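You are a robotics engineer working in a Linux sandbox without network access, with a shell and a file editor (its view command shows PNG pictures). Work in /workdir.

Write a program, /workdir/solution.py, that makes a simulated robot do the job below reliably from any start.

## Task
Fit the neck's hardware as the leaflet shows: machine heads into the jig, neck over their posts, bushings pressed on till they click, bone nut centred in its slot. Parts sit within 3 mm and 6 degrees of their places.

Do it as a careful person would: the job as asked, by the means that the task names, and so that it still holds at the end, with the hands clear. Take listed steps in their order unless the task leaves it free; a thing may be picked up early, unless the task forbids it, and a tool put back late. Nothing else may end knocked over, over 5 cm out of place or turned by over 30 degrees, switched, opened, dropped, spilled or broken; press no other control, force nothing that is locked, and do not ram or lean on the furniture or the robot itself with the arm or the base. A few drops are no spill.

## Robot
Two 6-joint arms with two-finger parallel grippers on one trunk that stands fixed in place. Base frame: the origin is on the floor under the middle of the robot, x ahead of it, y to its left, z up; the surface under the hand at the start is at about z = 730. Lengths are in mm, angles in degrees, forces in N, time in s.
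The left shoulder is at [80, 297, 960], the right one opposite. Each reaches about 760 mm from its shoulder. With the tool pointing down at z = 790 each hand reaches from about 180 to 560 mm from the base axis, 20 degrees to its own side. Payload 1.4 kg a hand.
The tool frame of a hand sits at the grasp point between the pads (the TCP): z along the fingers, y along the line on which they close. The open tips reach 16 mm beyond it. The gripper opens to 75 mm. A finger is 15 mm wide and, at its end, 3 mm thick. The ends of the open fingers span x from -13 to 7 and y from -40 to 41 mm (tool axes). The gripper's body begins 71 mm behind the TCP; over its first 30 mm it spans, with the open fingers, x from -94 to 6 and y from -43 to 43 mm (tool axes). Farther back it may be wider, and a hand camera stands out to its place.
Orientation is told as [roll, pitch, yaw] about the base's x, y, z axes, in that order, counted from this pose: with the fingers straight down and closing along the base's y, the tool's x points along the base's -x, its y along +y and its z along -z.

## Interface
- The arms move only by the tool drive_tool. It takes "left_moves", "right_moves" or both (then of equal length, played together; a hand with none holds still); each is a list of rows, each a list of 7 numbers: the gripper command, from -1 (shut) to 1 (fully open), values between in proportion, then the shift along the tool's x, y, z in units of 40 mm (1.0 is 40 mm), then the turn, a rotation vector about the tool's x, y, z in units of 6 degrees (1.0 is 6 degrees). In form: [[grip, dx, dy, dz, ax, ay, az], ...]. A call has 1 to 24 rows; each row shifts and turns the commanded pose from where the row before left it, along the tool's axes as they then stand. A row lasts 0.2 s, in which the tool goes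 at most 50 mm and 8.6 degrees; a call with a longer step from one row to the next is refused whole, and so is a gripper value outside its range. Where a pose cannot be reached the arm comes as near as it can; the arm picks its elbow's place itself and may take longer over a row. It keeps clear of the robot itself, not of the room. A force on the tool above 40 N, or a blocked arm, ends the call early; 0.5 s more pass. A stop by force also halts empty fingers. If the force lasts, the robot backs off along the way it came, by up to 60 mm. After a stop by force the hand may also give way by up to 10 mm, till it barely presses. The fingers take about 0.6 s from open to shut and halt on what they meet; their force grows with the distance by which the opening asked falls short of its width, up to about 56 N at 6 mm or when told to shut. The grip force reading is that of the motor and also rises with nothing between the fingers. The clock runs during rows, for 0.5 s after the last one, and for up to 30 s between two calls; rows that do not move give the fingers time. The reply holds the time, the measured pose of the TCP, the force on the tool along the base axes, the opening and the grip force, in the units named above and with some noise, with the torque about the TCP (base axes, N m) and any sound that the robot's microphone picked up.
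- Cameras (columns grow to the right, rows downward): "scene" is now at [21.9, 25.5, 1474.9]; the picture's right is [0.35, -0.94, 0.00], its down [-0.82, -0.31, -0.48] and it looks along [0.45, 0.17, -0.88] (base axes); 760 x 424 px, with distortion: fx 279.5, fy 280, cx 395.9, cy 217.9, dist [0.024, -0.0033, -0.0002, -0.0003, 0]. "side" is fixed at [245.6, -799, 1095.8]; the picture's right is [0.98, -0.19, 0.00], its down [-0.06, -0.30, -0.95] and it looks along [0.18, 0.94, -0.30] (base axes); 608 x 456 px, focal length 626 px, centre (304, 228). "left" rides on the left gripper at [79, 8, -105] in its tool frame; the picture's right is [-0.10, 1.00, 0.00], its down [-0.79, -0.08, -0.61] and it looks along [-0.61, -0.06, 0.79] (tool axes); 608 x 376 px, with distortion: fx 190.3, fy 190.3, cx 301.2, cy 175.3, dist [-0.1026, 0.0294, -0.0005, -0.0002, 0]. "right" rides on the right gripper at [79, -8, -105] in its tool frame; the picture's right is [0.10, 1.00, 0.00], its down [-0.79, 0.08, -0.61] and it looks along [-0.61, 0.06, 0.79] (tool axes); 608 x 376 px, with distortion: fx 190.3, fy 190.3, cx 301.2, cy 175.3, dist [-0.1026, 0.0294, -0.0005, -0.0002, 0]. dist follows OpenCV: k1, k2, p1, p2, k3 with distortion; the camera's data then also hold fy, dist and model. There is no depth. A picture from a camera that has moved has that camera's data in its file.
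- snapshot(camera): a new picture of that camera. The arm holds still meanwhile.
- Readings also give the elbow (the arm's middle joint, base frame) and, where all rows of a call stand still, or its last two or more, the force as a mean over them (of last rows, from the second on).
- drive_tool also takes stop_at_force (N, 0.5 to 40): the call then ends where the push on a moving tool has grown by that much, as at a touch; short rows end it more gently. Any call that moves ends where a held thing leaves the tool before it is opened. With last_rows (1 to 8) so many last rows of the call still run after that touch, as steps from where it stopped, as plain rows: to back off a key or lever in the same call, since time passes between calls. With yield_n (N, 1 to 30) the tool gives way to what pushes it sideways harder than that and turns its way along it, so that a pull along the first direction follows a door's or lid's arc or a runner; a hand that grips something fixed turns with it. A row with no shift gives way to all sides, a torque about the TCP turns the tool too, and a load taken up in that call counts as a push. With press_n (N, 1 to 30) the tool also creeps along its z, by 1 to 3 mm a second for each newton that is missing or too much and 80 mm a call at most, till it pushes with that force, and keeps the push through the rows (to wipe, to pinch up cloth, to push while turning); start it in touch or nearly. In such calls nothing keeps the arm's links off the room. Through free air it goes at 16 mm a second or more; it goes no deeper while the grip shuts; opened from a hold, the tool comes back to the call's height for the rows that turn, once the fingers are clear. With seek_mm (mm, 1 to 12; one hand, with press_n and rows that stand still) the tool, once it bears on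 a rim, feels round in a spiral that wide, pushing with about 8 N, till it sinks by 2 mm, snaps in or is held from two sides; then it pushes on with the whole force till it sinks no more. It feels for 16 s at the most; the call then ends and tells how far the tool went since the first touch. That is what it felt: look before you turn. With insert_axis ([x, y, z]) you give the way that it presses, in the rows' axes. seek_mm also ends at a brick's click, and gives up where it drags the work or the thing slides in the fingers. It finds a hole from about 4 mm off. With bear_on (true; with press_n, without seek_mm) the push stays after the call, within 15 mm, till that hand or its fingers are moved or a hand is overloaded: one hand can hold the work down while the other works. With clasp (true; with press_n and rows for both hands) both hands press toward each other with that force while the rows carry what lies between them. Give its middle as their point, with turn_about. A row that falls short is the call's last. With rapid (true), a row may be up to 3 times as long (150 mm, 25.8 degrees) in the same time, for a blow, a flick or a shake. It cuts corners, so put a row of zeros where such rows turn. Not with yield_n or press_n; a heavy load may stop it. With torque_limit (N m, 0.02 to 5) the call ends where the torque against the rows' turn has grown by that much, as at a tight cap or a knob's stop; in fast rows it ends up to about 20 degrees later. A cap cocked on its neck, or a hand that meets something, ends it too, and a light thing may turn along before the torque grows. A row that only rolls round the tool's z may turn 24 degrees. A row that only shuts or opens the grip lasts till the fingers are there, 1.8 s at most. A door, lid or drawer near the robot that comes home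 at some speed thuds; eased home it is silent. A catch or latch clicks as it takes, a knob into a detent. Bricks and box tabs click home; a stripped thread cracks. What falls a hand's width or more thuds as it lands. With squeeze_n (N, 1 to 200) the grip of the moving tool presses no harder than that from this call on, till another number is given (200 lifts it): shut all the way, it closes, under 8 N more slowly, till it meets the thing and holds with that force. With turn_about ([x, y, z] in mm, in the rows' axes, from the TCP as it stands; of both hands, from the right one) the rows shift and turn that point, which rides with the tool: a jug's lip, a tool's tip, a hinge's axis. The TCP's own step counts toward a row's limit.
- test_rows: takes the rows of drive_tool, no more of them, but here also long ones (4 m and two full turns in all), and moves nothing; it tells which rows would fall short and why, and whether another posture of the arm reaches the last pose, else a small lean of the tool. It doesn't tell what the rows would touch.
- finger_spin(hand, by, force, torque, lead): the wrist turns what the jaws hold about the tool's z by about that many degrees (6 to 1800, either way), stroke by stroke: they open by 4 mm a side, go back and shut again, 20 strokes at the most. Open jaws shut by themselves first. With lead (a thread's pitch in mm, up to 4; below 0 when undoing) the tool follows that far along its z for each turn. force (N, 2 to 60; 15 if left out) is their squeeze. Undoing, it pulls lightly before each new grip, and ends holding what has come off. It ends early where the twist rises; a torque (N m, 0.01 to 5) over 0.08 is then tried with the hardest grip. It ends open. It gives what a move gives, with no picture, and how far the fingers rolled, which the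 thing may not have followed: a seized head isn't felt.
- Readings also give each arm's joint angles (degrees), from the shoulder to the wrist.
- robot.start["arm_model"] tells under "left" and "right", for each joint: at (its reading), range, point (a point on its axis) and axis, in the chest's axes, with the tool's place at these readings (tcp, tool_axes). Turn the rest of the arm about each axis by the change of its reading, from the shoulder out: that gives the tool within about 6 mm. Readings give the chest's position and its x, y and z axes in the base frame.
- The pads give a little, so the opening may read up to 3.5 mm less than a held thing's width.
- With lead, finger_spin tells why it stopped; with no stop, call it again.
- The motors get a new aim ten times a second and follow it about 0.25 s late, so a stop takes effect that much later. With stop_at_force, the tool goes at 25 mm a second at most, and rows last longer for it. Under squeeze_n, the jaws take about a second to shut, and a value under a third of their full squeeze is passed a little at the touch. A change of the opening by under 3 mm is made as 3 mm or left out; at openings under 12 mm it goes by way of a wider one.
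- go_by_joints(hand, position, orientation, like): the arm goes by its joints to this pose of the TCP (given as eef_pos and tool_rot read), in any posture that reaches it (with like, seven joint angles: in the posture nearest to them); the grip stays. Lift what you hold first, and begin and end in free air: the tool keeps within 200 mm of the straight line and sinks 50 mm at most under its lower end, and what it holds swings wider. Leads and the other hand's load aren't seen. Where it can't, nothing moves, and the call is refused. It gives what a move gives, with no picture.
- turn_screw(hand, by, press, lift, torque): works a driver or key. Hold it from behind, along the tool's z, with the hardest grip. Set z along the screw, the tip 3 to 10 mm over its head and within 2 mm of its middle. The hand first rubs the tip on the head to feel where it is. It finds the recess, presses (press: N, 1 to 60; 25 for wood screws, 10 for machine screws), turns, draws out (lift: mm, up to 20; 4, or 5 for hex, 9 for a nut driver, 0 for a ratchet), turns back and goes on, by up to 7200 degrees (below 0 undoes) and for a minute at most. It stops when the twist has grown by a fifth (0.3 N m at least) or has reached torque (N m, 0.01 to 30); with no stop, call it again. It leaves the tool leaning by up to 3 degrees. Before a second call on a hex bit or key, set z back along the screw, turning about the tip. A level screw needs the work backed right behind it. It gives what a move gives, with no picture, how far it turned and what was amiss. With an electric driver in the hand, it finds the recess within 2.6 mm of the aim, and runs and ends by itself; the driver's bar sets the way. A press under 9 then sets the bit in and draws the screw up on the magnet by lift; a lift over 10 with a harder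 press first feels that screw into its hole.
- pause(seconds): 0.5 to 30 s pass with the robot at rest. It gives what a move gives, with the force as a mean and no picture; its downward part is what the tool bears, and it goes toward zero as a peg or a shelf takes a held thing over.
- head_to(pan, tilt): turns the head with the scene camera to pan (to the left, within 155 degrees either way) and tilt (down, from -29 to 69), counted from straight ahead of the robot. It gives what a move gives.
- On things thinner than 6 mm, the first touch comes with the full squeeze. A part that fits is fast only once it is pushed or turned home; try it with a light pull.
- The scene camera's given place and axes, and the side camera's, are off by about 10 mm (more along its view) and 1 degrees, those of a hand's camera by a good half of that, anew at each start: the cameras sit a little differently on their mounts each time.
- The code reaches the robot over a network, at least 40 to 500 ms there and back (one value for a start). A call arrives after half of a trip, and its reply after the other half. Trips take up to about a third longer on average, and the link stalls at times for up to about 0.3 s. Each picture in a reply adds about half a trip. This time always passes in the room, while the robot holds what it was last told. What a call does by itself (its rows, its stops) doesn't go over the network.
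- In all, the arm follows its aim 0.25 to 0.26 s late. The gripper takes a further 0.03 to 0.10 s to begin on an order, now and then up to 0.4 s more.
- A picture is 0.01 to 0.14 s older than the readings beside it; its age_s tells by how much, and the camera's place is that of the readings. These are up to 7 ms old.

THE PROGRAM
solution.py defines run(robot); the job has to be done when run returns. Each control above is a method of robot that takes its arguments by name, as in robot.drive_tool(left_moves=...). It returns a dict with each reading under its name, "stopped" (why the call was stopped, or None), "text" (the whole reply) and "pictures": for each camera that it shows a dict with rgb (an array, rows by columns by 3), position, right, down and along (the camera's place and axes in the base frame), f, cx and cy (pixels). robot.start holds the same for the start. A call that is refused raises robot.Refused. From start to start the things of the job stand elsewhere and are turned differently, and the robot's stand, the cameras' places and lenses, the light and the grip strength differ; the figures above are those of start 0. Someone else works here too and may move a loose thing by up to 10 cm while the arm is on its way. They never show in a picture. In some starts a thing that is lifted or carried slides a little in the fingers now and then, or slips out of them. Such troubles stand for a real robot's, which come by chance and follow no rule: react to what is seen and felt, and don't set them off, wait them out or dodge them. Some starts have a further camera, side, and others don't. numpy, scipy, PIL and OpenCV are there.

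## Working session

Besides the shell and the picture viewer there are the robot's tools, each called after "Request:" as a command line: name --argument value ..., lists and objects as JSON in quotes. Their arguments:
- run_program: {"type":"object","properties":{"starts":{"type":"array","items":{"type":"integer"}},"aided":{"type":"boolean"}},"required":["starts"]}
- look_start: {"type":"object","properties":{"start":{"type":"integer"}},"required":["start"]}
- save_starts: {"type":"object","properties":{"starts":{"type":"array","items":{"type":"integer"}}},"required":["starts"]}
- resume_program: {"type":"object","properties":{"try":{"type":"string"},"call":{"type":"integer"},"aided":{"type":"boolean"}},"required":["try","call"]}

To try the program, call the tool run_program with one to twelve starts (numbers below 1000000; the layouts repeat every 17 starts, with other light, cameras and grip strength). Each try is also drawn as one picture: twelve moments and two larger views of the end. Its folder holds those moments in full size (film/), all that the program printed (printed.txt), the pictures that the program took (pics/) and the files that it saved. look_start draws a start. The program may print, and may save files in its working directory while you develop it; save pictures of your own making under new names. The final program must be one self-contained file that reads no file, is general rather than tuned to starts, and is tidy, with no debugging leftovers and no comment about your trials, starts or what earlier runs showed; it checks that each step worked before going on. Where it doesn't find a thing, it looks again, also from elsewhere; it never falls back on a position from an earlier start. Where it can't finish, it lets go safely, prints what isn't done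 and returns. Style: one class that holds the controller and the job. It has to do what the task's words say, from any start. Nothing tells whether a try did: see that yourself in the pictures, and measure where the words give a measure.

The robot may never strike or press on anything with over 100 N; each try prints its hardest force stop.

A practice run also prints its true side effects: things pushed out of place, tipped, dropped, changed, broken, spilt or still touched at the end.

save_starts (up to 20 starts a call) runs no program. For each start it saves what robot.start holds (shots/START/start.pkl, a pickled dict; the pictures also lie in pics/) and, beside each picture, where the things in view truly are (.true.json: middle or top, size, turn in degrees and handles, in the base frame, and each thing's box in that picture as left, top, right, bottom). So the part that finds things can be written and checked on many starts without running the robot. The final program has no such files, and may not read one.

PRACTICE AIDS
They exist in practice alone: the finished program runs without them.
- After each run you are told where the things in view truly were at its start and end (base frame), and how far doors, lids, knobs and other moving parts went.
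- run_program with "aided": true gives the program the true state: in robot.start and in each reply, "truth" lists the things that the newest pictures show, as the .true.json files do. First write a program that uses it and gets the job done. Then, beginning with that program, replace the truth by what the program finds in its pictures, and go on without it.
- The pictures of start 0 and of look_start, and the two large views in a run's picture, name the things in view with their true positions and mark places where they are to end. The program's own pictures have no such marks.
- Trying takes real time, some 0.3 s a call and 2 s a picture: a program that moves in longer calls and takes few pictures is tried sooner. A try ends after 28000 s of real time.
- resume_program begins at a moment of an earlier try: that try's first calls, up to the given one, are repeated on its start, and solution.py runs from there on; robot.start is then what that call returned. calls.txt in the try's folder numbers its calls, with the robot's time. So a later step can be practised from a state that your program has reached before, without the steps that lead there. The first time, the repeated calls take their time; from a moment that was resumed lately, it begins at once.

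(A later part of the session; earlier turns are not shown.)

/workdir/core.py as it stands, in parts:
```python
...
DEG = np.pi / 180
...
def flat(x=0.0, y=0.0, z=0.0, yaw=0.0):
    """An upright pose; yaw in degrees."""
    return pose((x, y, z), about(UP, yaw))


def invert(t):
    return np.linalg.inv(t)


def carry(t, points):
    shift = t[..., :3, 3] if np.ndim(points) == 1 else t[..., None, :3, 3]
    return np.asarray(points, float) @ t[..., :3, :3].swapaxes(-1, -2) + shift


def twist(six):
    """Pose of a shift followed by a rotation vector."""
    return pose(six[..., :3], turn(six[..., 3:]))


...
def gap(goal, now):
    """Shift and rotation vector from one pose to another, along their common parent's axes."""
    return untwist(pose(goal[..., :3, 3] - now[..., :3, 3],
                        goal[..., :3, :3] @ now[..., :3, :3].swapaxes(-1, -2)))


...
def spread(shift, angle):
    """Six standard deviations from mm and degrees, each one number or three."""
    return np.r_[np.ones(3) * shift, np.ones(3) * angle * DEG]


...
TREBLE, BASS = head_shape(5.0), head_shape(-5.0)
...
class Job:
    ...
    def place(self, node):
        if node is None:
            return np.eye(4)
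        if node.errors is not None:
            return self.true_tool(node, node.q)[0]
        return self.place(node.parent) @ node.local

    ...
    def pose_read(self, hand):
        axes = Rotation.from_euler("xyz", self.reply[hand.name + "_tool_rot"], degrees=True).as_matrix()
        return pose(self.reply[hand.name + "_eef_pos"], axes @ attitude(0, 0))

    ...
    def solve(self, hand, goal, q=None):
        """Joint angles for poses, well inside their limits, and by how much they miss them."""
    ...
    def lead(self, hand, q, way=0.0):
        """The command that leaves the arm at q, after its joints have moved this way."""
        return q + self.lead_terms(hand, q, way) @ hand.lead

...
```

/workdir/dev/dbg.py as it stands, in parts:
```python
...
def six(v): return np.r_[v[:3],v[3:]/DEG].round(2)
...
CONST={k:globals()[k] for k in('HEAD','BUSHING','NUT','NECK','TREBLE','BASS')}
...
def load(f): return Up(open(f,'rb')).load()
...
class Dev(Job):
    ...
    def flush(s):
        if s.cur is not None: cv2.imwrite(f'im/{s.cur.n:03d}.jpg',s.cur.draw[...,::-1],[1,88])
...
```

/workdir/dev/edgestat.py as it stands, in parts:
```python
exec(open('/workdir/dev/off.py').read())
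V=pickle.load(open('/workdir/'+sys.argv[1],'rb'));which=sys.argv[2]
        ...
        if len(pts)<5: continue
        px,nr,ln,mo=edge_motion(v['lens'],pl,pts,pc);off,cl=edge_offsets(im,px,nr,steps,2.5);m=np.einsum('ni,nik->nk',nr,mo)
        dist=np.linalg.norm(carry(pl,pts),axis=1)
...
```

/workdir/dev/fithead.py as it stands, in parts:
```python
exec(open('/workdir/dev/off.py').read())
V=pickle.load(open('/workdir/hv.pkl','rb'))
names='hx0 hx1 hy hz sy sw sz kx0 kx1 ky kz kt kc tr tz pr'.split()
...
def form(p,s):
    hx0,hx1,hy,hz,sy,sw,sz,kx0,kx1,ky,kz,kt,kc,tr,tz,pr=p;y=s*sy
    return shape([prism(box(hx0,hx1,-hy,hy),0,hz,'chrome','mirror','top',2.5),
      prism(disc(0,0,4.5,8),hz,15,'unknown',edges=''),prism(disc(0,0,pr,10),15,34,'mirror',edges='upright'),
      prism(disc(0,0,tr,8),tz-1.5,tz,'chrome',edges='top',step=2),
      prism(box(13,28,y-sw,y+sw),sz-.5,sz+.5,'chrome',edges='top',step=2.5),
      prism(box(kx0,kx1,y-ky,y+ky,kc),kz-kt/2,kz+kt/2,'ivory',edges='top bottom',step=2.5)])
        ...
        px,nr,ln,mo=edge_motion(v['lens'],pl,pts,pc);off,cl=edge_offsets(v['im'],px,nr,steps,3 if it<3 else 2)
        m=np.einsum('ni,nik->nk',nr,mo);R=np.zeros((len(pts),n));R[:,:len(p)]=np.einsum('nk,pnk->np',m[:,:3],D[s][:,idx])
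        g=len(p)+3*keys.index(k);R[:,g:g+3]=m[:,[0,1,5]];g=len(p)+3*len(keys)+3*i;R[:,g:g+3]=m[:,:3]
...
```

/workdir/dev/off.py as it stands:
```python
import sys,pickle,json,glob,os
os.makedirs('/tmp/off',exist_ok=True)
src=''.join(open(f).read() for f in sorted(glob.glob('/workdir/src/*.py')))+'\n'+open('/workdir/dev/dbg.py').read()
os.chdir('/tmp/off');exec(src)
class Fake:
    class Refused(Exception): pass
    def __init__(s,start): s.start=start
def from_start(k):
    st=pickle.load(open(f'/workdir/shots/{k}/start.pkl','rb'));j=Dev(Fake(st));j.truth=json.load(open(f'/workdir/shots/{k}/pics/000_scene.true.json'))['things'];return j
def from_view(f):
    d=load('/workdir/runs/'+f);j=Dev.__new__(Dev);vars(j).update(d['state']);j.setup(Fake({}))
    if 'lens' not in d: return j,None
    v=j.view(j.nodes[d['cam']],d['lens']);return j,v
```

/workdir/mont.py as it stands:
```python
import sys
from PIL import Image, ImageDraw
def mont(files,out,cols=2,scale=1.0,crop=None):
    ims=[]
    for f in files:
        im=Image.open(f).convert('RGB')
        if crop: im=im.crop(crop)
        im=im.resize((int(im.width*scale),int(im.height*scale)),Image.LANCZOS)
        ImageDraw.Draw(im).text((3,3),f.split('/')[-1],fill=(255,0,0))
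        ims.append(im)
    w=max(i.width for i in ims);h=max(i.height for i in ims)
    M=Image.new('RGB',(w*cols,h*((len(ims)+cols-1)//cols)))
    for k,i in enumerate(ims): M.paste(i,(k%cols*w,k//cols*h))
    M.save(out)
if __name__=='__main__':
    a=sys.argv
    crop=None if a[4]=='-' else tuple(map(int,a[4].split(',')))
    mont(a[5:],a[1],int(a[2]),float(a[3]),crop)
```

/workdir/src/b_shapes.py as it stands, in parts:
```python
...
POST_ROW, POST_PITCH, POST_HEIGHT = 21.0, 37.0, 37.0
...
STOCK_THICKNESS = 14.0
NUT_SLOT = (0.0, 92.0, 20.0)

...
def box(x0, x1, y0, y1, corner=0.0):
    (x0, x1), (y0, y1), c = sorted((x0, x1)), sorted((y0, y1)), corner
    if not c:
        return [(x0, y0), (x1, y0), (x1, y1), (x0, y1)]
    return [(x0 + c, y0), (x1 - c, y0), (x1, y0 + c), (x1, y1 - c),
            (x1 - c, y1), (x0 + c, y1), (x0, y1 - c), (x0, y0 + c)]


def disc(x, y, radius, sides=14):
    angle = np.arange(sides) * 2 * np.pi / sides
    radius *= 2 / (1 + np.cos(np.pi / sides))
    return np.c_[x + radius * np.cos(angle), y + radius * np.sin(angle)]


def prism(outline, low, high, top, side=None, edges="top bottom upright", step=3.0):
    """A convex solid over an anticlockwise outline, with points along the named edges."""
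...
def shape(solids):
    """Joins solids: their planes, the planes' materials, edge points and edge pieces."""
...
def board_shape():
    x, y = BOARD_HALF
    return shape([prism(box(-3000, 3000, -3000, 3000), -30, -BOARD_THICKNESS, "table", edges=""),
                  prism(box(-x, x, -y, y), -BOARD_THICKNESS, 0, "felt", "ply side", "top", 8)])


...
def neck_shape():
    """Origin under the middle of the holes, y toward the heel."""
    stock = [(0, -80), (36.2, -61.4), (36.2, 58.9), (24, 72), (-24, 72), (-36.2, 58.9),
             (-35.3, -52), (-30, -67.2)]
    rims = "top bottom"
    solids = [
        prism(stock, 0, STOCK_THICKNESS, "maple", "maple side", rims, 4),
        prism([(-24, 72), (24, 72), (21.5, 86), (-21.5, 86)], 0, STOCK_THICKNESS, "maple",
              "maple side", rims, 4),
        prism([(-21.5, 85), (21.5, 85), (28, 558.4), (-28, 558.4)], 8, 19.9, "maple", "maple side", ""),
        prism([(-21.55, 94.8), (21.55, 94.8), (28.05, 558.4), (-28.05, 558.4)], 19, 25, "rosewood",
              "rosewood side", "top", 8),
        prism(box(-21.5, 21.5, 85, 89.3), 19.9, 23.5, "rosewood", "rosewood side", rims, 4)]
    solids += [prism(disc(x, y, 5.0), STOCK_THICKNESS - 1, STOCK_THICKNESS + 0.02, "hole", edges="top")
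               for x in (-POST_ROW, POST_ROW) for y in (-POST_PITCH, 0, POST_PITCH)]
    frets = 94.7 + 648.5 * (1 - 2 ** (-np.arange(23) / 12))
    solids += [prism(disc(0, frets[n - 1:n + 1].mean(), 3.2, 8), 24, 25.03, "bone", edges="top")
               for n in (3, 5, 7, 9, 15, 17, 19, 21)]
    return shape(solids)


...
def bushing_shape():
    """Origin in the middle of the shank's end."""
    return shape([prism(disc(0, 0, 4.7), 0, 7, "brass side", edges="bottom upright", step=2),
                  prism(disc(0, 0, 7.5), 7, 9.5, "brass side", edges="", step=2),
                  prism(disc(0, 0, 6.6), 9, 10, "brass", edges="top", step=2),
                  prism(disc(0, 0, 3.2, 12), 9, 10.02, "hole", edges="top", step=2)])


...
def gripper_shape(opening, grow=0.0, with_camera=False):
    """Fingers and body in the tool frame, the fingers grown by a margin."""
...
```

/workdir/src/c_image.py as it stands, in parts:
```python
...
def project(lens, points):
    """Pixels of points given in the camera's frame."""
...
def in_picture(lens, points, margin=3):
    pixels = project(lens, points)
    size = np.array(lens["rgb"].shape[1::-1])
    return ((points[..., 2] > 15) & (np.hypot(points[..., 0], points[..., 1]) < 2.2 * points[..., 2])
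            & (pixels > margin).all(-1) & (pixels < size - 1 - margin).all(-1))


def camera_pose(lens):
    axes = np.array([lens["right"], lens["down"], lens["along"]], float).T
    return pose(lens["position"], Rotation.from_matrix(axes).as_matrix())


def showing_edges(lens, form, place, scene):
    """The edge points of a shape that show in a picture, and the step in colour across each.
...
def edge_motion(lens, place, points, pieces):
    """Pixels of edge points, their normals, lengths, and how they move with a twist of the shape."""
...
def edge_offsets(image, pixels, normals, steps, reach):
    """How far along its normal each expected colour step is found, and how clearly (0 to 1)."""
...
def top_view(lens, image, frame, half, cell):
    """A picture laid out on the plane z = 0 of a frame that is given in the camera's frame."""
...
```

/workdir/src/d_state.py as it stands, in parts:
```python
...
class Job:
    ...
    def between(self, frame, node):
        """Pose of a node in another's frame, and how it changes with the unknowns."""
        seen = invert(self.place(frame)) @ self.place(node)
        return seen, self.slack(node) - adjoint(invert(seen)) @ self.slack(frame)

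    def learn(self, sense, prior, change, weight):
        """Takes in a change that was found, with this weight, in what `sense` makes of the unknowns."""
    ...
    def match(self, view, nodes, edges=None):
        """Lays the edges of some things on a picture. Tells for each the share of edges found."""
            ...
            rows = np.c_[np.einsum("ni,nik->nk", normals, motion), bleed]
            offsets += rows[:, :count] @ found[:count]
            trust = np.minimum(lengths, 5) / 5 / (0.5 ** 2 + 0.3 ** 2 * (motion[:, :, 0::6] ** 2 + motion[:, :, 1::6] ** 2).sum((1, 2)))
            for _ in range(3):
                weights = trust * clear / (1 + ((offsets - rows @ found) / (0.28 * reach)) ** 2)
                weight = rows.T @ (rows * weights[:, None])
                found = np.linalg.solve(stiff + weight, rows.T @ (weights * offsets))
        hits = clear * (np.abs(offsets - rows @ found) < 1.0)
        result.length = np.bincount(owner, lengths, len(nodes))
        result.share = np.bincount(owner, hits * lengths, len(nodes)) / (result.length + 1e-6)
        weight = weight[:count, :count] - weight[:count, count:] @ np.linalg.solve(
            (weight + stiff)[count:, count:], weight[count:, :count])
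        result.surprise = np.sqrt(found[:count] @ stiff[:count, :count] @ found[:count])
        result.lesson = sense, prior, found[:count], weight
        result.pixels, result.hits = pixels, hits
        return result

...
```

View /workdir/v/a.png

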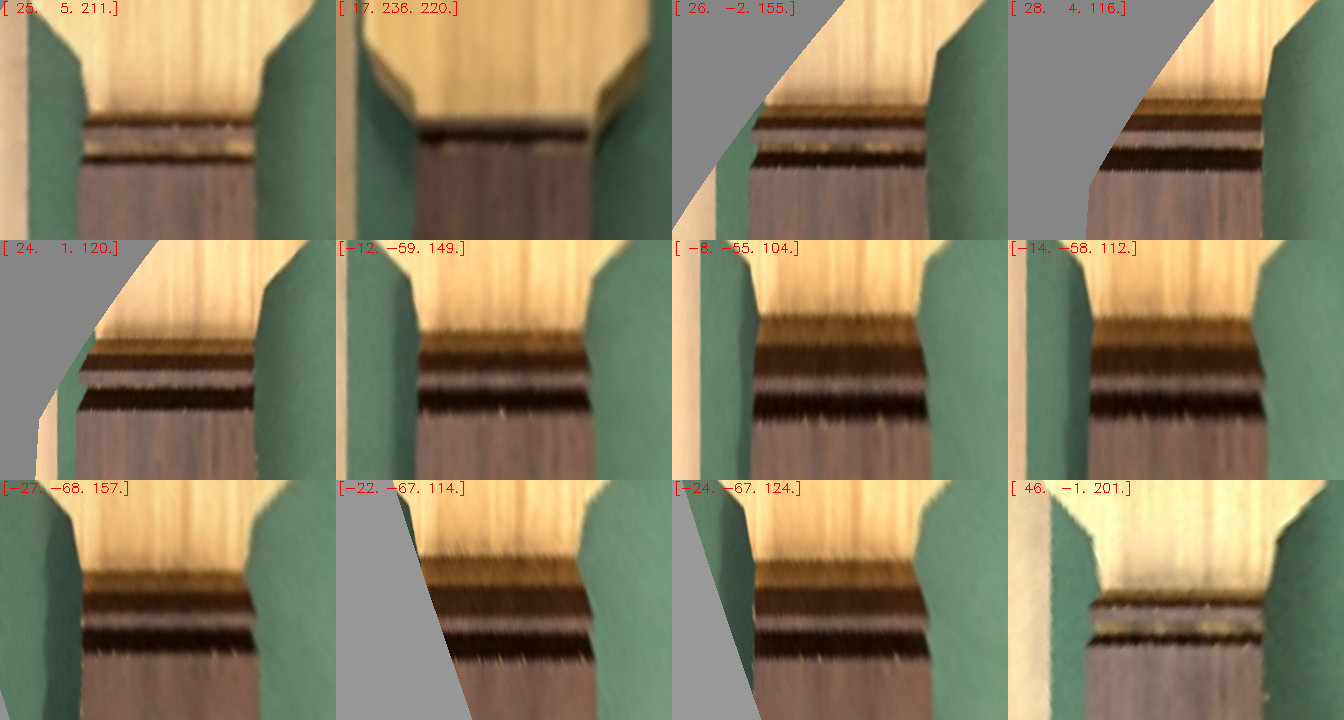

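```bash
cd /workdir && python - <<'E'
import pickle,numpy as np,cv2,sys
exec(open('/workdir/dev/off.py').read())
V=pickle.load(open('/workdir/hv.pkl','rb'));ims=[]
for v in V:
    N=[q for n,_,_,q,_ in v['things'] if n=='neck'][0];pl=invert(v['eye'])@N
    c=carry(pl,[[0,-80,14],[0,80,14],[36,-60,14]]);e=carry(invert(pl),[0,0,0])
    if in_picture(v['lens'],c,5).all() and np.linalg.norm(c[0])<300:
        t=top_view(v['lens'],v['lens']['rgb'],pl@flat(0,0,14),(48,95),.25).astype('u1');cv2.putText(t,str(e.round()),(2,12),0,.45,(255,0,0))
        for p in CONST['KF'].points[np.abs(CONST['KF'].points[:,2]-14)<.1]: cv2.circle(t,(int((p[0]+48)*4),int((p[1]+95)*4)),1,(255,0,0),-1)
        ims.append(t)
print(len(ims));ims=ims[:4]
cv2.imwrite('/workdir/v/a.png',np.hstack(ims)[...,::-1])
E
```

```text
3
```

View /workdir/v/a.png

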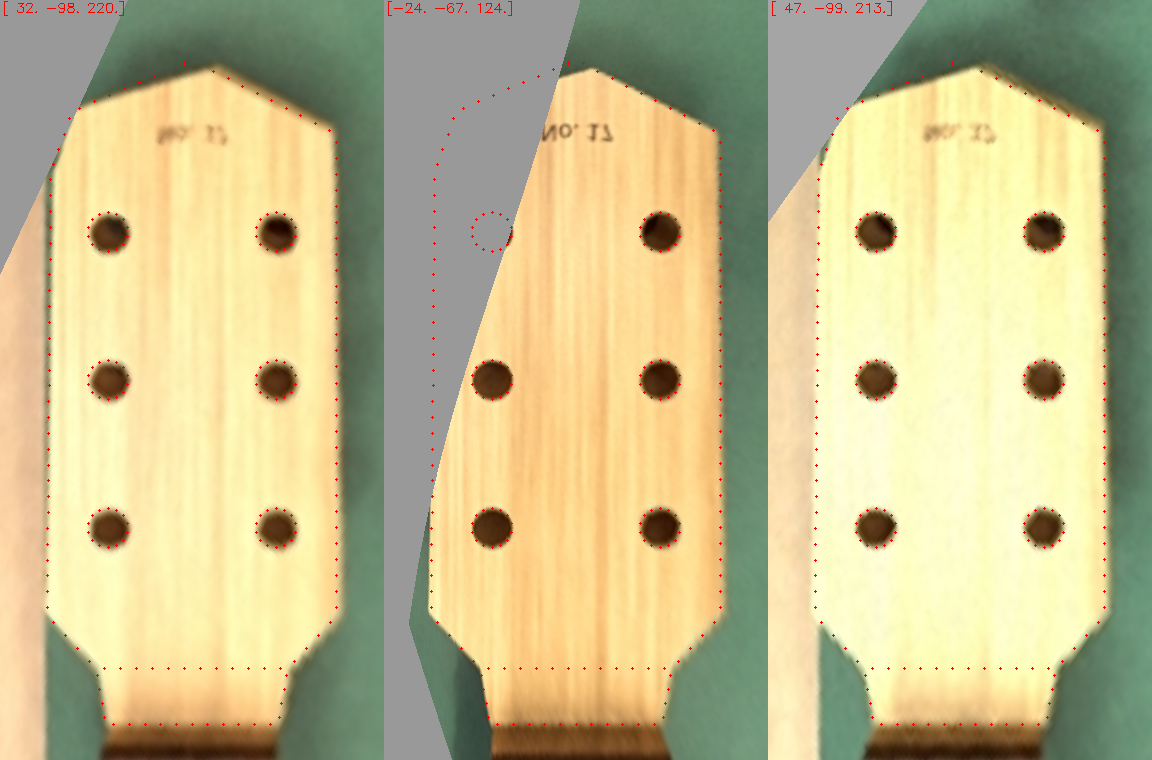

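```bash
cd /workdir && python - <<'E'
s=open('src/b_shapes.py').read()
s=s.replace("box(-3000, 3000, -3000, 3000)","box(-x - 20, 3000, -3000, 3000)")
open('src/b_shapes.py','w').write(s)
E
cat > dev/fitshape.py <<'E'
exec(open('/workdir/dev/off.py').read())
def fit(files,which,form,P0,sigpose,maxd=300,iters=6,sig0=1.,sel=lambda par:True,label=lambda pts:np.round(pts[:,2],0)):
    V=sum([pickle.load(open('/workdir/'+f,'rb')) for f in files],[]);names=list(P0);p=np.array(list(P0.values()),float)
    FF={'board':CONST['OF'],'jig':CONST['JF'],'neck':CONST['KF'],'bushing':CONST['BF'],'nut':CONST['NF']};I=[]
    for v in V:
        v['im']=cv2.GaussianBlur(v['lens']['rgb'].astype('f4'),(0,0),.6)
        for n,num,t,q,par in v['things']:
            if n==which and sel(par): I.append([v,num,q,np.zeros(6)])
    mk=lambda p:form(**dict(zip(names,p)))
    for it in range(iters):
        F=mk(p);D=np.array([(mk(p+e*1e-5).points-F.points)/1e-5 for e in np.eye(len(p))]);A=np.diag(np.ones(len(p))/sig0**2);b=np.zeros(len(p));keep=[];st={}
        for e in I:
            v,num,q,sh=e;back=invert(v['eye']);pl=back@q@twist(sh)
            sc=[(FF.get(n) or (TREBLE if t else BASS),back@qq) for n,k,t,qq,par in v['things'] if k!=num]+[(gripper_shape(o,1.),back@h) for h,o in v['hands']]+[(F,pl)]
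            pts,pc,steps=showing_edges(v['lens'],F,pl,sc);ok=np.linalg.norm(carry(pl,pts),axis=1)<maxd;pts,pc,steps=pts[ok],pc[ok],steps[ok]
            if len(pts)<10: continue
            idx=[np.abs(F.points-x).sum(1).argmin() for x in pts]
            px,nr,ln,mo=edge_motion(v['lens'],pl,pts,pc);off,cl=edge_offsets(v['im'],px,nr,steps,3 if it<3 else 2)
            m=np.einsum('ni,nik->nk',nr,mo);R=np.einsum('nk,pnk->np',m[:,:3],D[:,idx]);w=cl*np.minimum(ln,5)/5/.5**2/(1+(off/.6)**2)
            m=np.c_[m,-np.clip(steps.mean(1)/120,-1,1)];pr=np.r_[sigpose,.15]**-2.
            H=np.linalg.inv(m.T@(m*w[:,None])+np.diag(pr));B=R.T@(m*w[:,None]);g=m.T@(w*off)-pr*np.r_[sh,0]
            A+=R.T@(R*w[:,None])-B@H@B.T;b+=R.T@(w*off)-B@H@g;keep.append((e,H,B,g))
            for a,o,c,l in zip(label(pts),off,cl,ln): st.setdefault(str(a),[]).append((l,l*c*(abs(o)<1),l*c*(abs(o)<1)*o*o))
        x=np.linalg.solve(A,b);p=p+x
        for e,H,B,g in keep: e[3]=e[3]+(H@(g-B.T@x))[:6]
    print(len(keep),{n:f'{a:.2f}+-{s:.2f}' for n,a,s in zip(names,p,np.sqrt(np.diag(np.linalg.inv(A))))})
    print({k:'%.0f %.2f %.2f'%(np.sum(v,0)[0],np.sum(v,0)[1]/np.sum(v,0)[0],np.sqrt(np.sum(v,0)[2]/np.sum(v,0)[1])) for k,v in st.items()},six(np.mean([e[0][3] for e in keep],0)))
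E
cat > t.py <<'E'
exec(open('/workdir/dev/fitshape.py').read())
def neck(ax,ay,bx,by,cx,cy,dx,dy,ex,ey,fx,fy,r0,r1,rz,f0,fz,fw,hr):
    stock=[(ax,ay),(bx,by),(cx,cy),(dx,dy),(-dx,dy),(-cx,cy),(ex,ey),(fx,fy)];rims='top bottom'
    solids = [
        prism(stock, 0, STOCK_THICKNESS, "maple", "maple side", rims, 4),
        prism([(-dx,dy),(dx,dy), (21.5, 86), (-21.5, 86)], 0, STOCK_THICKNESS, "maple","maple side", rims, 4),
        prism([(-21.5, r0), (21.5, r0), (28, 558.4), (-28, 558.4)], 8, 19.9, "maple side", "maple side", ""),
        prism([(-fw, f0), (fw, f0), (28.05, 558.4), (-28.05, 558.4)], 19, fz, "rosewood","rosewood side", "top", 8),
        prism(box(-21.5, 21.5, r0, r1), 19.9, rz, "rosewood", "rosewood side", rims, 4)]
    solids += [prism(disc(x, y, hr), STOCK_THICKNESS - 1, STOCK_THICKNESS + 0.02, "hole", edges="top")
               for x in (-POST_ROW, POST_ROW) for y in (-POST_PITCH, 0, POST_PITCH)]
    frets = 94.7 + 648.5 * (1 - 2 ** (-np.arange(23) / 12))
    solids += [prism(disc(0, frets[n - 1:n + 1].mean(), 3.2, 8), 24, fz+.03, "bone", edges="top") for n in (3, 5, 7, 9, 15, 17, 19, 21)]
    return shape(solids)
fit(['hv.pkl'],'neck',neck,dict(ax=4,ay=-78,bx=35,by=-62.5,cx=37,cy=58,dx=24,dy=72,ex=-35,ey=-52,fx=-29,fy=-68,r0=85,r1=88.8,rz=24.5,f0=94.8,fz=25,fw=21.55,hr=5),spread(.5,.1),label=lambda p:np.round(p[:,2])+1000*np.clip(np.round(p[:,1]),83,96))
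def bush(sr,sz,fr,fz,tr,tz,hr):
    return shape([prism(disc(0, 0, sr), sz, 7, "brass side", edges="bottom upright", step=2),
                  prism(disc(0, 0, fr), fz, 9.5, "brass side", edges="bottom", step=2),
                  prism(disc(0, 0, tr), 9, tz, "brass", edges="top", step=2),
                  prism(disc(0, 0, hr, 12), 9, tz+.02, "hole", edges="top", step=2)])
fit(['hv.pkl'],'bushing',bush,dict(sr=4.7,sz=0,fr=7.5,fz=7,tr=6.6,tz=10,hr=3.2),spread((1,1,.3),.1),260,label=lambda p:np.round(p[:,2])+100*np.round(np.hypot(p[:,0],p[:,1])))
E
python t.py
```

```text
28 {'ax': '4.03+-0.19', 'ay': '-78.03+-0.10', 'bx': '35.05+-0.05', 'by': '-62.09+-0.09', 'cx': '37.02+-0.03', 'cy': '58.05+-0.12', 'dx': '24.07+-0.08', 'dy': '72.04+-0.15', 'ex': '-35.05+-0.12', 'ey': '-51.95+-0.74', 'fx': '-29.71+-0.51', 'fy': '-68.62+-0.50', 'r0': '83.32+-0.11', 'r1': '89.09+-0.11', 'rz': '24.07+-0.11', 'f0': '94.65+-0.09', 'fz': '24.98+-0.09', 'fw': '21.56+-0.03', 'hr': '4.99+-0.02'}
{'83014.0': '7213 0.98 0.17', '83000.0': '285 0.22 0.57', '84014.0': '20 0.74 0.18', '95025.0': '1365 0.93 0.26', '96025.0': '5391 0.70 0.26', '83024.0': '1284 0.22 0.52', '89024.0': '1102 0.55 0.25', '86024.0': '121 0.58 0.67', '89020.0': '86 1.00 0.29', '84000.0': '2 0.00 nan'} [ 0.02  0.01 -0.06  0.01 -0.    0.02]<string>:27: RuntimeWarning: invalid value encountered in scalar divide
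Traceback (most recent call last):
  File "/workdir/t.py", line 21, in <module>
    fit(['hv.pkl'],'bushing',bush,dict(sr=4.7,sz=0,fr=7.5,fz=7,tr=6.6,tz=10,hr=3.2),spread((1,1,.3),.1),260,label=lambda p:np.round(p[:,2])+100*np.round(np.hypot(p[:,0],p[:,1])))
    ~~~^^^^^^^^^^^^^^^^^^^^^^^^^^^^^^^^^^^^^^^^^^^^^^^^^^^^^^^^^^^^^^^^^^^^^^^^^^^^^^^^^^^^^^^^^^^^^^^^^^^^^^^^^^^^^^^^^^^^^^^^^^^^^^^^^^^^^^^^^^^^^^^^^^^^^^^^^^^^^^^^^^^^^^^^^^^
  File "<string>", line 11, in fit
ValueError: operands could not be broadcast together with shapes (110,3) (124,3) 
```

```bash
cd /workdir && sed -i 's/prism(box(-21.5, 21.5, r0, r1), 19.9/prism(box(-21.6, 21.6, r0-.05, r1), 19.9/; s/step=2)/step=2.13)/g' t.py && python t.py && python - <<'E'
exec(open('/workdir/dev/off.py').read())
V=pickle.load(open('/workdir/hv.pkl','rb'));ims=[]
for v in V:
    for n,_,_,q,_ in v['things']:
        pl=invert(v['eye'])@q;c=carry(pl,[0,0,5])
        if n in('bushing','nut') and in_picture(v['lens'],c,25) and np.linalg.norm(c)<215:
            u=project(v['lens'],c).astype(int);ims.append((n,np.linalg.norm(c),cv2.resize(v['lens']['rgb'][u[1]-22:u[1]+22,u[0]-22:u[0]+22],None,fx=5,fy=5,interpolation=cv2.INTER_CUBIC)))
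print(len(ims));ims=[i[2] for i in sorted(ims,key=lambda i:i[1])][:21:][::1]
while len(ims)%7: ims.append(ims[0]*0)
cv2.imwrite('/workdir/v/a.png',np.vstack([np.hstack(ims[i:i+7]) for i in range(0,len(ims),7)])[...,::-1])
E
```

```text
28 {'ax': '4.03+-0.19', 'ay': '-78.06+-0.10', 'bx': '35.07+-0.05', 'by': '-62.11+-0.09', 'cx': '37.07+-0.03', 'cy': '58.06+-0.12', 'dx': '24.15+-0.08', 'dy': '72.05+-0.16', 'ex': '-35.02+-0.12', 'ey': '-52.01+-0.74', 'fx': '-29.71+-0.51', 'fy': '-68.64+-0.50', 'r0': '85.28+-0.06', 'r1': '88.64+-0.09', 'rz': '24.60+-0.05', 'f0': '94.51+-0.09', 'fz': '25.08+-0.09', 'fw': '21.55+-0.03', 'hr': '4.97+-0.02'}
{'83014.0': '7196 0.98 0.17', '83000.0': '285 0.22 0.57', '84014.0': '90 1.00 0.20', '95025.0': '1365 0.93 0.17', '96025.0': '5389 0.70 0.26', '85025.0': '1317 0.97 0.29', '87025.0': '84 0.27 0.78', '85020.0': '1182 0.91 0.26', '89025.0': '1087 0.56 0.23', '89020.0': '87 1.00 0.44', '87020.0': '10 0.69 0.83', '84000.0': '2 0.00 nan'} [ 0.01  0.02 -0.06 -0.01  0.    0.02]
36 {'sr': '4.82+-0.13', 'sz': '0.87+-0.31', 'fr': '7.76+-0.18', 'fz': '6.16+-0.29', 'tr': '6.79+-0.08', 'tz': '10.03+-0.15', 'hr': '2.81+-0.08'}
{'806.0': '338 0.86 0.31', '710.0': '672 0.80 0.29', '310.0': '501 0.96 0.24', '501.0': '327 0.40 0.39', '502.0': '61 1.00 0.19'} [ 0.38 -0.07  0.    0.    0.    0.  ]
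10<string>:27: RuntimeWarning: invalid value encountered in scalar divide
```

```bash
cd /workdir && python - <<'E'
s=open('src/b_shapes.py').read()
a=s.index('    stock = [(0, -80)');b=s.index('    rims = "top bottom"')
s=s[:a]+'''    stock = [(4, -78), (35, -62), (37, 58), (24, 72), (-24, 72), (-37, 58), (-35, -52), (-30, -68.5)]
'''+s[b:]
s=s.replace('''prism([(-21.5, 85), (21.5, 85), (28, 558.4), (-28, 558.4)], 8, 19.9, "maple", "maple side", "")''','''prism([(-21.5, 85.3), (21.5, 85.3), (28, 558.4), (-28, 558.4)], 8, 19.9, "maple side", edges="")''')
s=s.replace("(-21.55, 94.8), (21.55, 94.8)","(-21.55, 94.55), (21.55, 94.55)").replace("prism(box(-21.5, 21.5, 85, 89.3), 19.9, 23.5,","prism(box(-21.6, 21.6, 85.2, 88.7), 19.9, 24.7,").replace("NUT_SLOT = (0.0, 92.0, 20.0)","NUT_SLOT = (0.0, 91.7, 20.0)")
s=s.replace('''prism(disc(0, 0, 4.7), 0, 7, "brass side", edges="bottom upright", step=2),
                  prism(disc(0, 0, 7.5), 7, 9.5, "brass side", edges="", step=2),
                  prism(disc(0, 0, 6.6), 9, 10, "brass", edges="top", step=2),
                  prism(disc(0, 0, 3.2, 12)''','''prism(disc(0, 0, 4.7), 0, 7, "brass side", edges="upright", step=2),
                  prism(disc(0, 0, 7.5), 7, 9.5, "brass side", edges="", step=2),
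                  prism(disc(0, 0, 6.75), 9, 10, "brass", edges="top", step=2),
                  prism(disc(0, 0, 2.95, 12)''')
open('src/b_shapes.py','w').write(s)
s=open('src/d_state.py').read()
s=s.replace('''        result.length = np.bincount(owner, lengths, len(nodes))
''','''        lengths = lengths * np.minimum(np.linalg.norm(steps, axis=1) / 150, 1)
        result.length = np.bincount(owner, lengths, len(nodes))
''')
open('src/d_state.py','w').write(s)
E
cat > t.py <<'E'
exec(open('/workdir/dev/off.py').read())
for n in list(range(7,46)):
    j,v=from_view(f'019_start5/im/{n:03d}.pkl');h=j.hands[1];j.jig.form=CONST['JF']
    r=j.match(v,[j.board,j.jig,j.neck]);j.learn(*r.lesson)
    p=min(j.heads,key=lambda p:np.linalg.norm(j.between(h,p)[0][:3,3]));r2=j.match(v,[p]);j.learn(*r2.lesson)
    print(n,(h.q/DEG).round(0),r.share,'%.1f'%r.surprise,p.parent.name,r2.share,'%.1f'%r2.surprise,six(r2.lesson[2]),'lead',(j.lead(h,h.q)-h.q).round(4)[1:4]/DEG)
E
python t.py
```

```text
7 [31. 38. 88. 38. 90.  1.] [1.   0.97 0.86] 2.2 board [0.98] 1.6 [ 0.35 -0.02 -0.04  0.01  0.03 -1.27] lead [-0.14 -0.1  -0.27]
8 [31. 41. 93. 28. 90.  2.] [0.99 0.99 0.82] 1.2 board [0.99] 0.9 [ 0.16 -0.11 -0.01  0.01  0.02 -0.21] lead [-0.18 -0.02 -0.44]
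9 [31. 41. 92. 32. 90.  2.] [1.   0.99 0.86] 1.6 right [0.98] 1.1 [ 0.02  0.66  0.1  -0.01 -0.01 -0.68] lead [-0.21 -0.2  -0.24]
10 [23. 52. 66. 47. 88. -5.] [1.   0.98 0.  ] 1.1 right [0.8] 0.9 [-0.47 -0.28 -0.12  0.02  0.16  0.15] lead [-0.28 -0.07 -0.4 ]
11 [23. 53. 68. 42. 88. -5.] [0.98 0.97 0.  ] 1.4 right [0.89] 1.1 [-0.26 -0.14  0.22 -0.19  0.41 -0.02] lead [-0.23 -0.17 -0.34]
12 [23. 52. 67. 44. 87. -6.] [0.98 0.97 0.  ] 1.3 jig [0.9] 0.7 [-0.39 -0.16  0.41 -0.21 -0.48  0.11] lead [-0.22 -0.35 -0.18]
13 [42. 52. 62. 49. 92.  9.] [1.   0.99 0.72] 1.5 board [0.97] 1.1 [-0.33  0.2   0.02  0.01 -0.05 -0.63] lead [-0.22 -0.4  -0.07]
14 [42. 54. 68. 40. 92. 11.] [1.   0.99 0.75] 1.0 board [0.98] 0.5 [-0.09 -0.02  0.06  0.01 -0.01  0.05] lead [-0.13 -0.58  0.03]
15 [42. 55. 67. 43. 92. 11.] [1.   0.99 0.71] 0.8 right [0.98] 0.6 [-0.02  0.35 -0.09  0.01  0.19  0.34] lead [-0.28 -0.45  0.07]
16 [19. 49. 71. 44. 87. -9.] [1.   0.95 0.  ] 0.9 right [0.81] 1.6 [-0.53 -0.13  0.07  0.22 -0.08  0.47] lead [-0.52 -0.02 -0.15]
17 [19. 50. 74. 39. 87. -8.] [1.   0.93 0.  ] 1.1 right [0.92] 1.6 [-0.21 -0.1   0.23 -0.09  0.12  0.57] lead [-0.47 -0.17 -0.09]
18 [19. 48. 73. 42. 87. -8.] [1.   0.95 0.  ] 1.1 jig [0.97] 1.3 [-0.7  -0.4   0.51  0.1  -0.38  1.34] lead [-0.27 -0.48  0.1 ]
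19 [37. 44. 77. 43. 93. 15.] [1.   0.98 0.58] 1.2 board [1.] 0.8 [-0.31 -0.11  0.04  0.01 -0.02  0.25] lead [-0.17 -0.52  0.06]
20 [37. 46. 82. 33. 93. 15.] [0.98 0.99 0.74] 0.9 board [0.98] 0.9 [-0.1  -0.16  0.03  0.01  0.    0.4 ] lead [-0.13 -0.45 -0.05]
21 [37. 47. 81. 37. 93. 15.] [1.   0.99 0.77] 1.2 right [0.98] 0.8 [ 0.11 -0.29  0.15 -0.19  0.35  0.7 ] lead [-0.18 -0.46  0.05]
22 [ 15.  47.  75.  43.  86. -12.] [0.99 0.93 0.86] 0.9 right [0.79] 1.7 [-0.6  -0.28  0.14  0.15  0.11  0.55] lead [-0.13 -0.63  0.21]
23 [ 15.  48.  77.  39.  86. -12.] [0.99 0.92 0.  ] 1.5 right [0.85] 1.6 [-0.3  -0.07  0.21  0.06  0.22  0.44] lead [-0.25 -0.41  0.08]
24 [ 15.  48.  74.  43.  86. -12.] [0.99 0.94 0.05] 1.4 jig [0.98] 1.2 [-0.41  0.04  0.41 -0.17 -0.21  1.73] lead [-0.36 -0.19  0.04]
25 [ 26.  23. 112.  24.  87.  -4.] [1.   0.97 0.89] 2.2 board [0.98] 1.1 [ 0.32 -0.15  0.07 -0.01 -0.02  0.1 ] lead [-0.3   0.06 -0.4 ]
26 [ 26.  28. 116.  12.  87.  -4.] [0.97 0.93 0.94] 1.0 board [0.85] 1.5 [ 0.25 -0.02  0.2  -0.   -0.02  0.05] lead [-0.33  0.11 -0.47]
27 [ 26.  27. 116.  16.  87.  -4.] [0.98 0.9  0.92] 0.9 right [0.94] 0.7 [ 0.34 -0.35  0.19  0.03 -0.3  -0.3 ] lead [-0.11 -0.26 -0.2 ]
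28 [21. 57. 56. 46. 87. -4.] [0.98 0.93 0.  ] 0.8 right [0.75] 1.5 [ 0.62  0.21  0.24 -0.01 -0.73  0.04] lead [ 0.07 -1.08  0.37]
29 [21. 59. 56. 44. 87. -4.] [0.98 0.94 0.  ] 1.1 right [0.71] 1.4 [ 0.29  0.14  0.17  0.16 -0.14  0.06] lead [-0.2  -0.68  0.17]
30 [21. 59. 56. 44. 87. -4.] [0.98 0.92 0.  ] 1.3 right [0.81] 1.1 [ 0.64  0.18  0.34  0.04 -0.65  0.13] lead [-0.54 -0.28  0.03]
31 [21. 58. 54. 47. 87. -4.] [1.   0.93 0.  ] 1.4 jig [0.87] 1.6 [ 0.3   1.15  0.72 -0.62 -0.29  0.31] lead [-0.52 -0.29  0.02]
32 [ 19.  23. 112.  29.  92.  11.] [0.94 0.99 0.98] 1.2 board [1.] 1.4 [ 0.06 -0.31  0.01  0.01 -0.01 -0.64] lead [-0.3  -0.45  0.31]
33 [ 19.  27. 116.  18.  93.  11.] [0.96 0.94 1.  ] 0.7 board [0.88] 0.8 [ 0.12  0.04  0.09 -0.   -0.03 -0.27] lead [-0.25 -0.5   0.22]
34 [ 19.  27. 114.  22.  92.  11.] [0.93 0.94 0.99] 1.6 right [0.96] 1.5 [ 0.25  1.    0.81  0.37 -0.14 -0.8 ] lead [-0.21 -0.25  0.05]
35 [18. 60. 50. 54. 90.  5.] [1.   0.95 0.  ] 1.0 right [0.61] 1.4 [ 0.59  0.25  0.27  0.16 -0.52  0.17] lead [-0.18 -0.87  0.36]
36 [18. 61. 52. 50. 91.  5.] [0.99 0.94 0.  ] 0.8 right [0.53] 1.2 [0.2  0.1  0.22 0.05 0.04 0.05] lead [-0.26 -0.73  0.27]
37 [18. 62. 47. 55. 90.  4.] [0.99 0.93 0.  ] 0.9 jig [0.9] 1.1 [ 0.71  0.04  0.72 -0.02 -0.29 -0.69] lead [-0.55  0.15 -0.15]
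38 [  5.  31.  99.  54. 105. 106.] [0.96 0.93 0.9 ] 1.7 board [0.94] 1.1 [ 0.27 -0.02  1.07  0.86  1.08 -0.37] lead [-0.09 -0.1   0.01]
39 [  5.  35. 102.  44. 105. 105.] [1.   0.98 0.88] 1.1 board [0.85] 0.8 [ 0.09 -0.05  0.28  0.07  0.4  -0.17] lead [-0.11 -0.02 -0.09]
40 [  5.  36. 101.  48. 104. 105.] [0.95 0.96 0.9 ] 0.9 right [0.71] 1.7 [ 1.22  0.45  0.84  0.33 -0.58 -0.08] lead [-0.15 -0.04 -0.08]
41 [ 16.  70.  31.  76.  86. -58.] [0.81 0.82 0.83] 4.3 right [0.8] 1.7 [ 0.42  0.26 -0.27 -2.01 -0.16  0.23] lead [ 0.09 -0.56 -0.05]
42 [ 17.  71.  34.  72.  86. -59.] [0.7  0.7  0.83] 7.9 right [0.8] 1.3 [ 0.12  0.03  0.1  -0.88  0.26  0.17] lead [-0.06 -0.26 -0.19]
43 [ 17.  72.  33.  73.  87. -59.] [0.76 0.75 0.83] 1.7 right [0.87] 1.1 [ 0.27  0.06  0.06 -1.16  0.05  0.13] lead [-1.03  1.32 -1.  ]
44 [ 17.  70.  32.  75.  88. -59.] [0.73 0.77 0.84] 2.4 jig [0.63] 2.0 [ 0.71  0.89  0.55 -3.13  0.14  0.93] lead [-0.97  1.11 -0.81]
45 [14. 56. 52. 56. 91.  2.] [1.   0.93 0.  ] 0.6 jig [0.48] 0.7 [-0.04 -0.22  0.14 -0.46  0.39  0.56] lead [-0.43  0.09 -0.3 ]
```

```bash
cd /workdir && cat > t.py <<'E'
exec(open('/workdir/dev/off.py').read())
for n in (41,42):
    j,v=from_view(f'019_start5/im/{n:03d}.pkl');h=j.hands[1];j.jig.form=CONST['JF']
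    for k in range(2):
        r=j.match(v,[j.board,j.jig,j.neck]);print(n,r.share,r.surprise,six(r.lesson[2][:6]),six(np.sqrt(np.diag(r.lesson[1]))[:6]))
        if k==0: j.cover[h.slot.start:h.slot.start+6,h.slot.start:h.slot.start+6]+=np.diag(spread(5,2)**2)
    a=j.place(h);j.learn(*r.lesson);j.flush();print(six(gap(j.place(h),a)),six(h.errors[:6]),six(h.errors[6:12]),(h.errors[12:].reshape(3,6)/DEG).round(1))
E
python t.py; python mont.py v/a.png 2 0.75 0,0,1216,560 /tmp/off/im/04[12].jpg runs/019_start5/im/04[12].jpg
```

```text
41 [0.81 0.82 0.83] 4.291618140813482 [-4.52 -1.2  -4.18 -0.35  0.82  0.  ] [2.16 1.53 2.13 0.3  0.33 0.3 ]
41 [0.81 0.82 0.83] 1.228294589015213 [-4.66 -1.24 -4.44 -0.38  0.92  0.04] [11.53  7.13 11.9   2.02  2.03  2.02]
[ 3.23  0.69  4.4   0.39 -0.92 -0.03] [ 3.14  0.63  4.26  0.38 -0.9  -0.03] [ 6.11  3.94 -2.93 -0.26 -0.47  0.11] [[-0.2 -0.4  0.3  0.7 -0.8 -3.7]
 [-0.2  0.1 -0.2 -0.3 -0.6  0. ]
 [ 0.  -0.2 -0.7 -0.5 -0.  -0. ]]
42 [0.7  0.7  0.83] 7.888120862179383 [ 4.62  0.86  2.88  0.16 -0.75  0.1 ] [1.2  0.92 1.26 0.18 0.19 0.18]
42 [0.7  0.7  0.83] 1.3261090842474987 [ 4.91  0.87  3.42  0.23 -0.96  0.03] [11.22  6.91 11.78  2.01  2.01  2.01]
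[-4.   -0.68 -4.28 -0.24  0.96 -0.03] [-2.41 -0.42 -2.48 -0.09  0.67 -0.01] [ 5.99  3.59 -2.63 -0.27 -0.44  0.09] [[-0.2 -1.1  0.4  0.5 -0.9 -3.9]
 [-0.2 -0.5 -0.2 -0.5 -0.2  0. ]
 [ 0.  -0.8 -0.8 -0.2 -0.  -0. ]]
```

View /workdir/v/a.png

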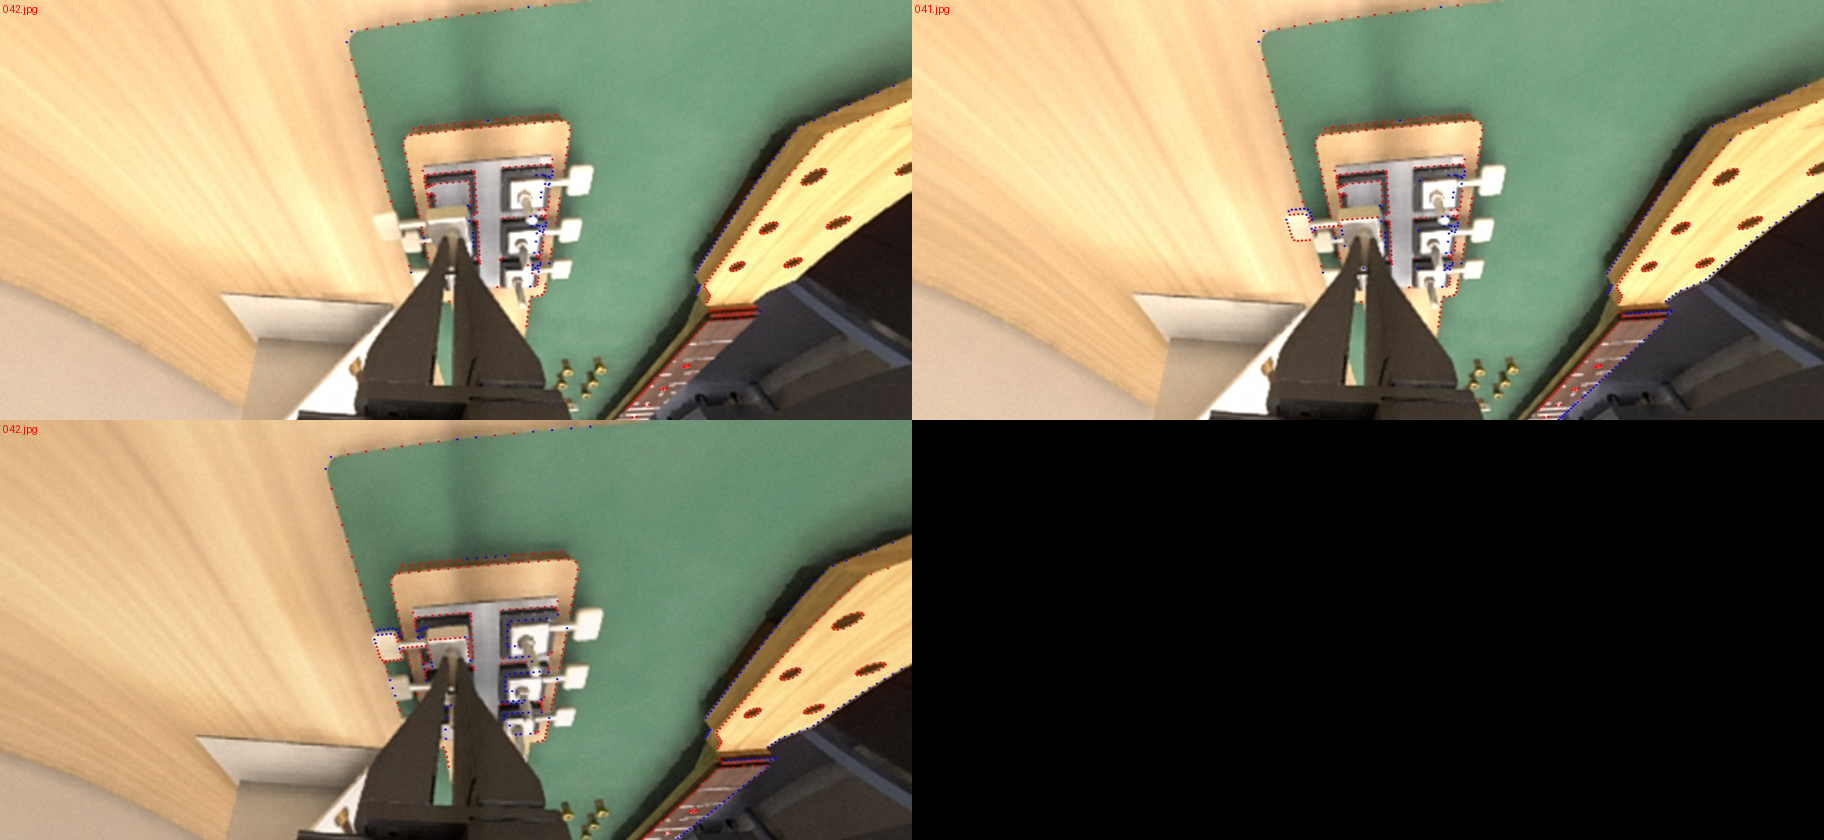

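```bash
cd /workdir && cat > t.py <<'E'
exec(open('/workdir/dev/off.py').read())
m=None
for n in range(7,60):
    j,v=from_view(f'019_start5/im/{n:03d}.pkl');h=v.camera.parent
    if h.name!='right': continue
    x=invert(j.pose_read(h))@camera_pose(v.lens)
    if m is None: m=x;print(v.lens.keys())
    d=six(gap(camera_pose(v.lens)@invert(m),j.pose_read(h)))
    if np.abs(d[:3]).max()>.35: print(n,d,v.lens.get('age_s'))
E
python t.py; grep -n snapshot runs/019_start5/calls.txt | head -3; sed -n 141,146p runs/019_start5/calls.txt | cut -c1-200
```

```text
dict_keys(['position', 'right', 'down', 'along', 'f', 'cx', 'cy', 'fy', 'dist', 'model', 'age_s', 'rgb'])
8 [-0.45 -0.11 -0.22 -0.03 -0.05 -0.05] 0.024
9 [-0.25  0.01 -0.48  0.03  0.   -0.03] 0.034
12 [-0.36  0.08 -0.37 -0.06  0.01  0.04] 0.054
20 [-0.38  0.11 -0.11 -0.05 -0.05  0.  ] 0.044
23 [-0.04 -0.36 -0.11 -0.05 -0.04 -0.03] 0.05
30 [-0.45  0.03 -0.52 -0.01  0.06  0.02] 0.026
32 [-0.36 -0.08 -0.16 -0.08  0.04 -0.03] 0.053
33 [-0.4   0.09 -0.2  -0.02 -0.01  0.03] 0.037
35 [-0.27 -0.38 -0.22 -0.05  0.    0.02] 0.026
38 [-1.06  1.   -0.34 -0.02 -0.01  0.  ] 0.031
39 [-1.19  1.19  0.01 -0.02 -0.01 -0.04] 0.035
40 [-1.2   0.96 -0.24 -0.01 -0.01 -0.  ] 0.021
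41 [ 4.44  1.7   4.72  0.23 -1.15 -0.04] 0.045
43 [ 0.69  0.49 -0.29 -0.07 -0.06  0.01] 0.052
44 [-0.73 -0.58 -0.88 -0.01  0.1  -0.05] 0.024
45 [-0.68 -0.64 -0.35  0.   -0.03  0.01] 0.039
46 [-0.36  0.01 -0.07 -0.03  0.04 -0.04] 0.028
47 [-0.51  0.12 -0.31 -0.1   0.01 -0.04] 0.05
49 [-0.88  0.07 -0.31 -0.06  0.01 -0.01] 0.023
50 [-1.13  0.19 -0.09 -0.05 -0.01 -0.02] 0.034
51 [-0.39 -0.17 -0.12 -0.03 -0.   -0.05] 0.029
53 [-1.27  0.19 -0.29 -0.01  0.04 -0.03] 0.025
54 [-0.96  0.32 -0.04 -0.01  0.01  0.01] 0.044
55 [-1.22  0.41 -0.55  0.03 -0.   -0.02] 0.046
56 [-0.38  0.06 -0.13 -0.07 -0.07 -0.06] 0.051
5:5 11.7 s snapshot
8:8 20.1 s snapshot
11:11 27.5 s snapshot
141 325.9 s drive_tool
142 326.4 s snapshot
143 330.4 s drive_tool
144 330.9 s snapshot
145 333.6 s drive_tool
146 335.1 s drive_tool
```

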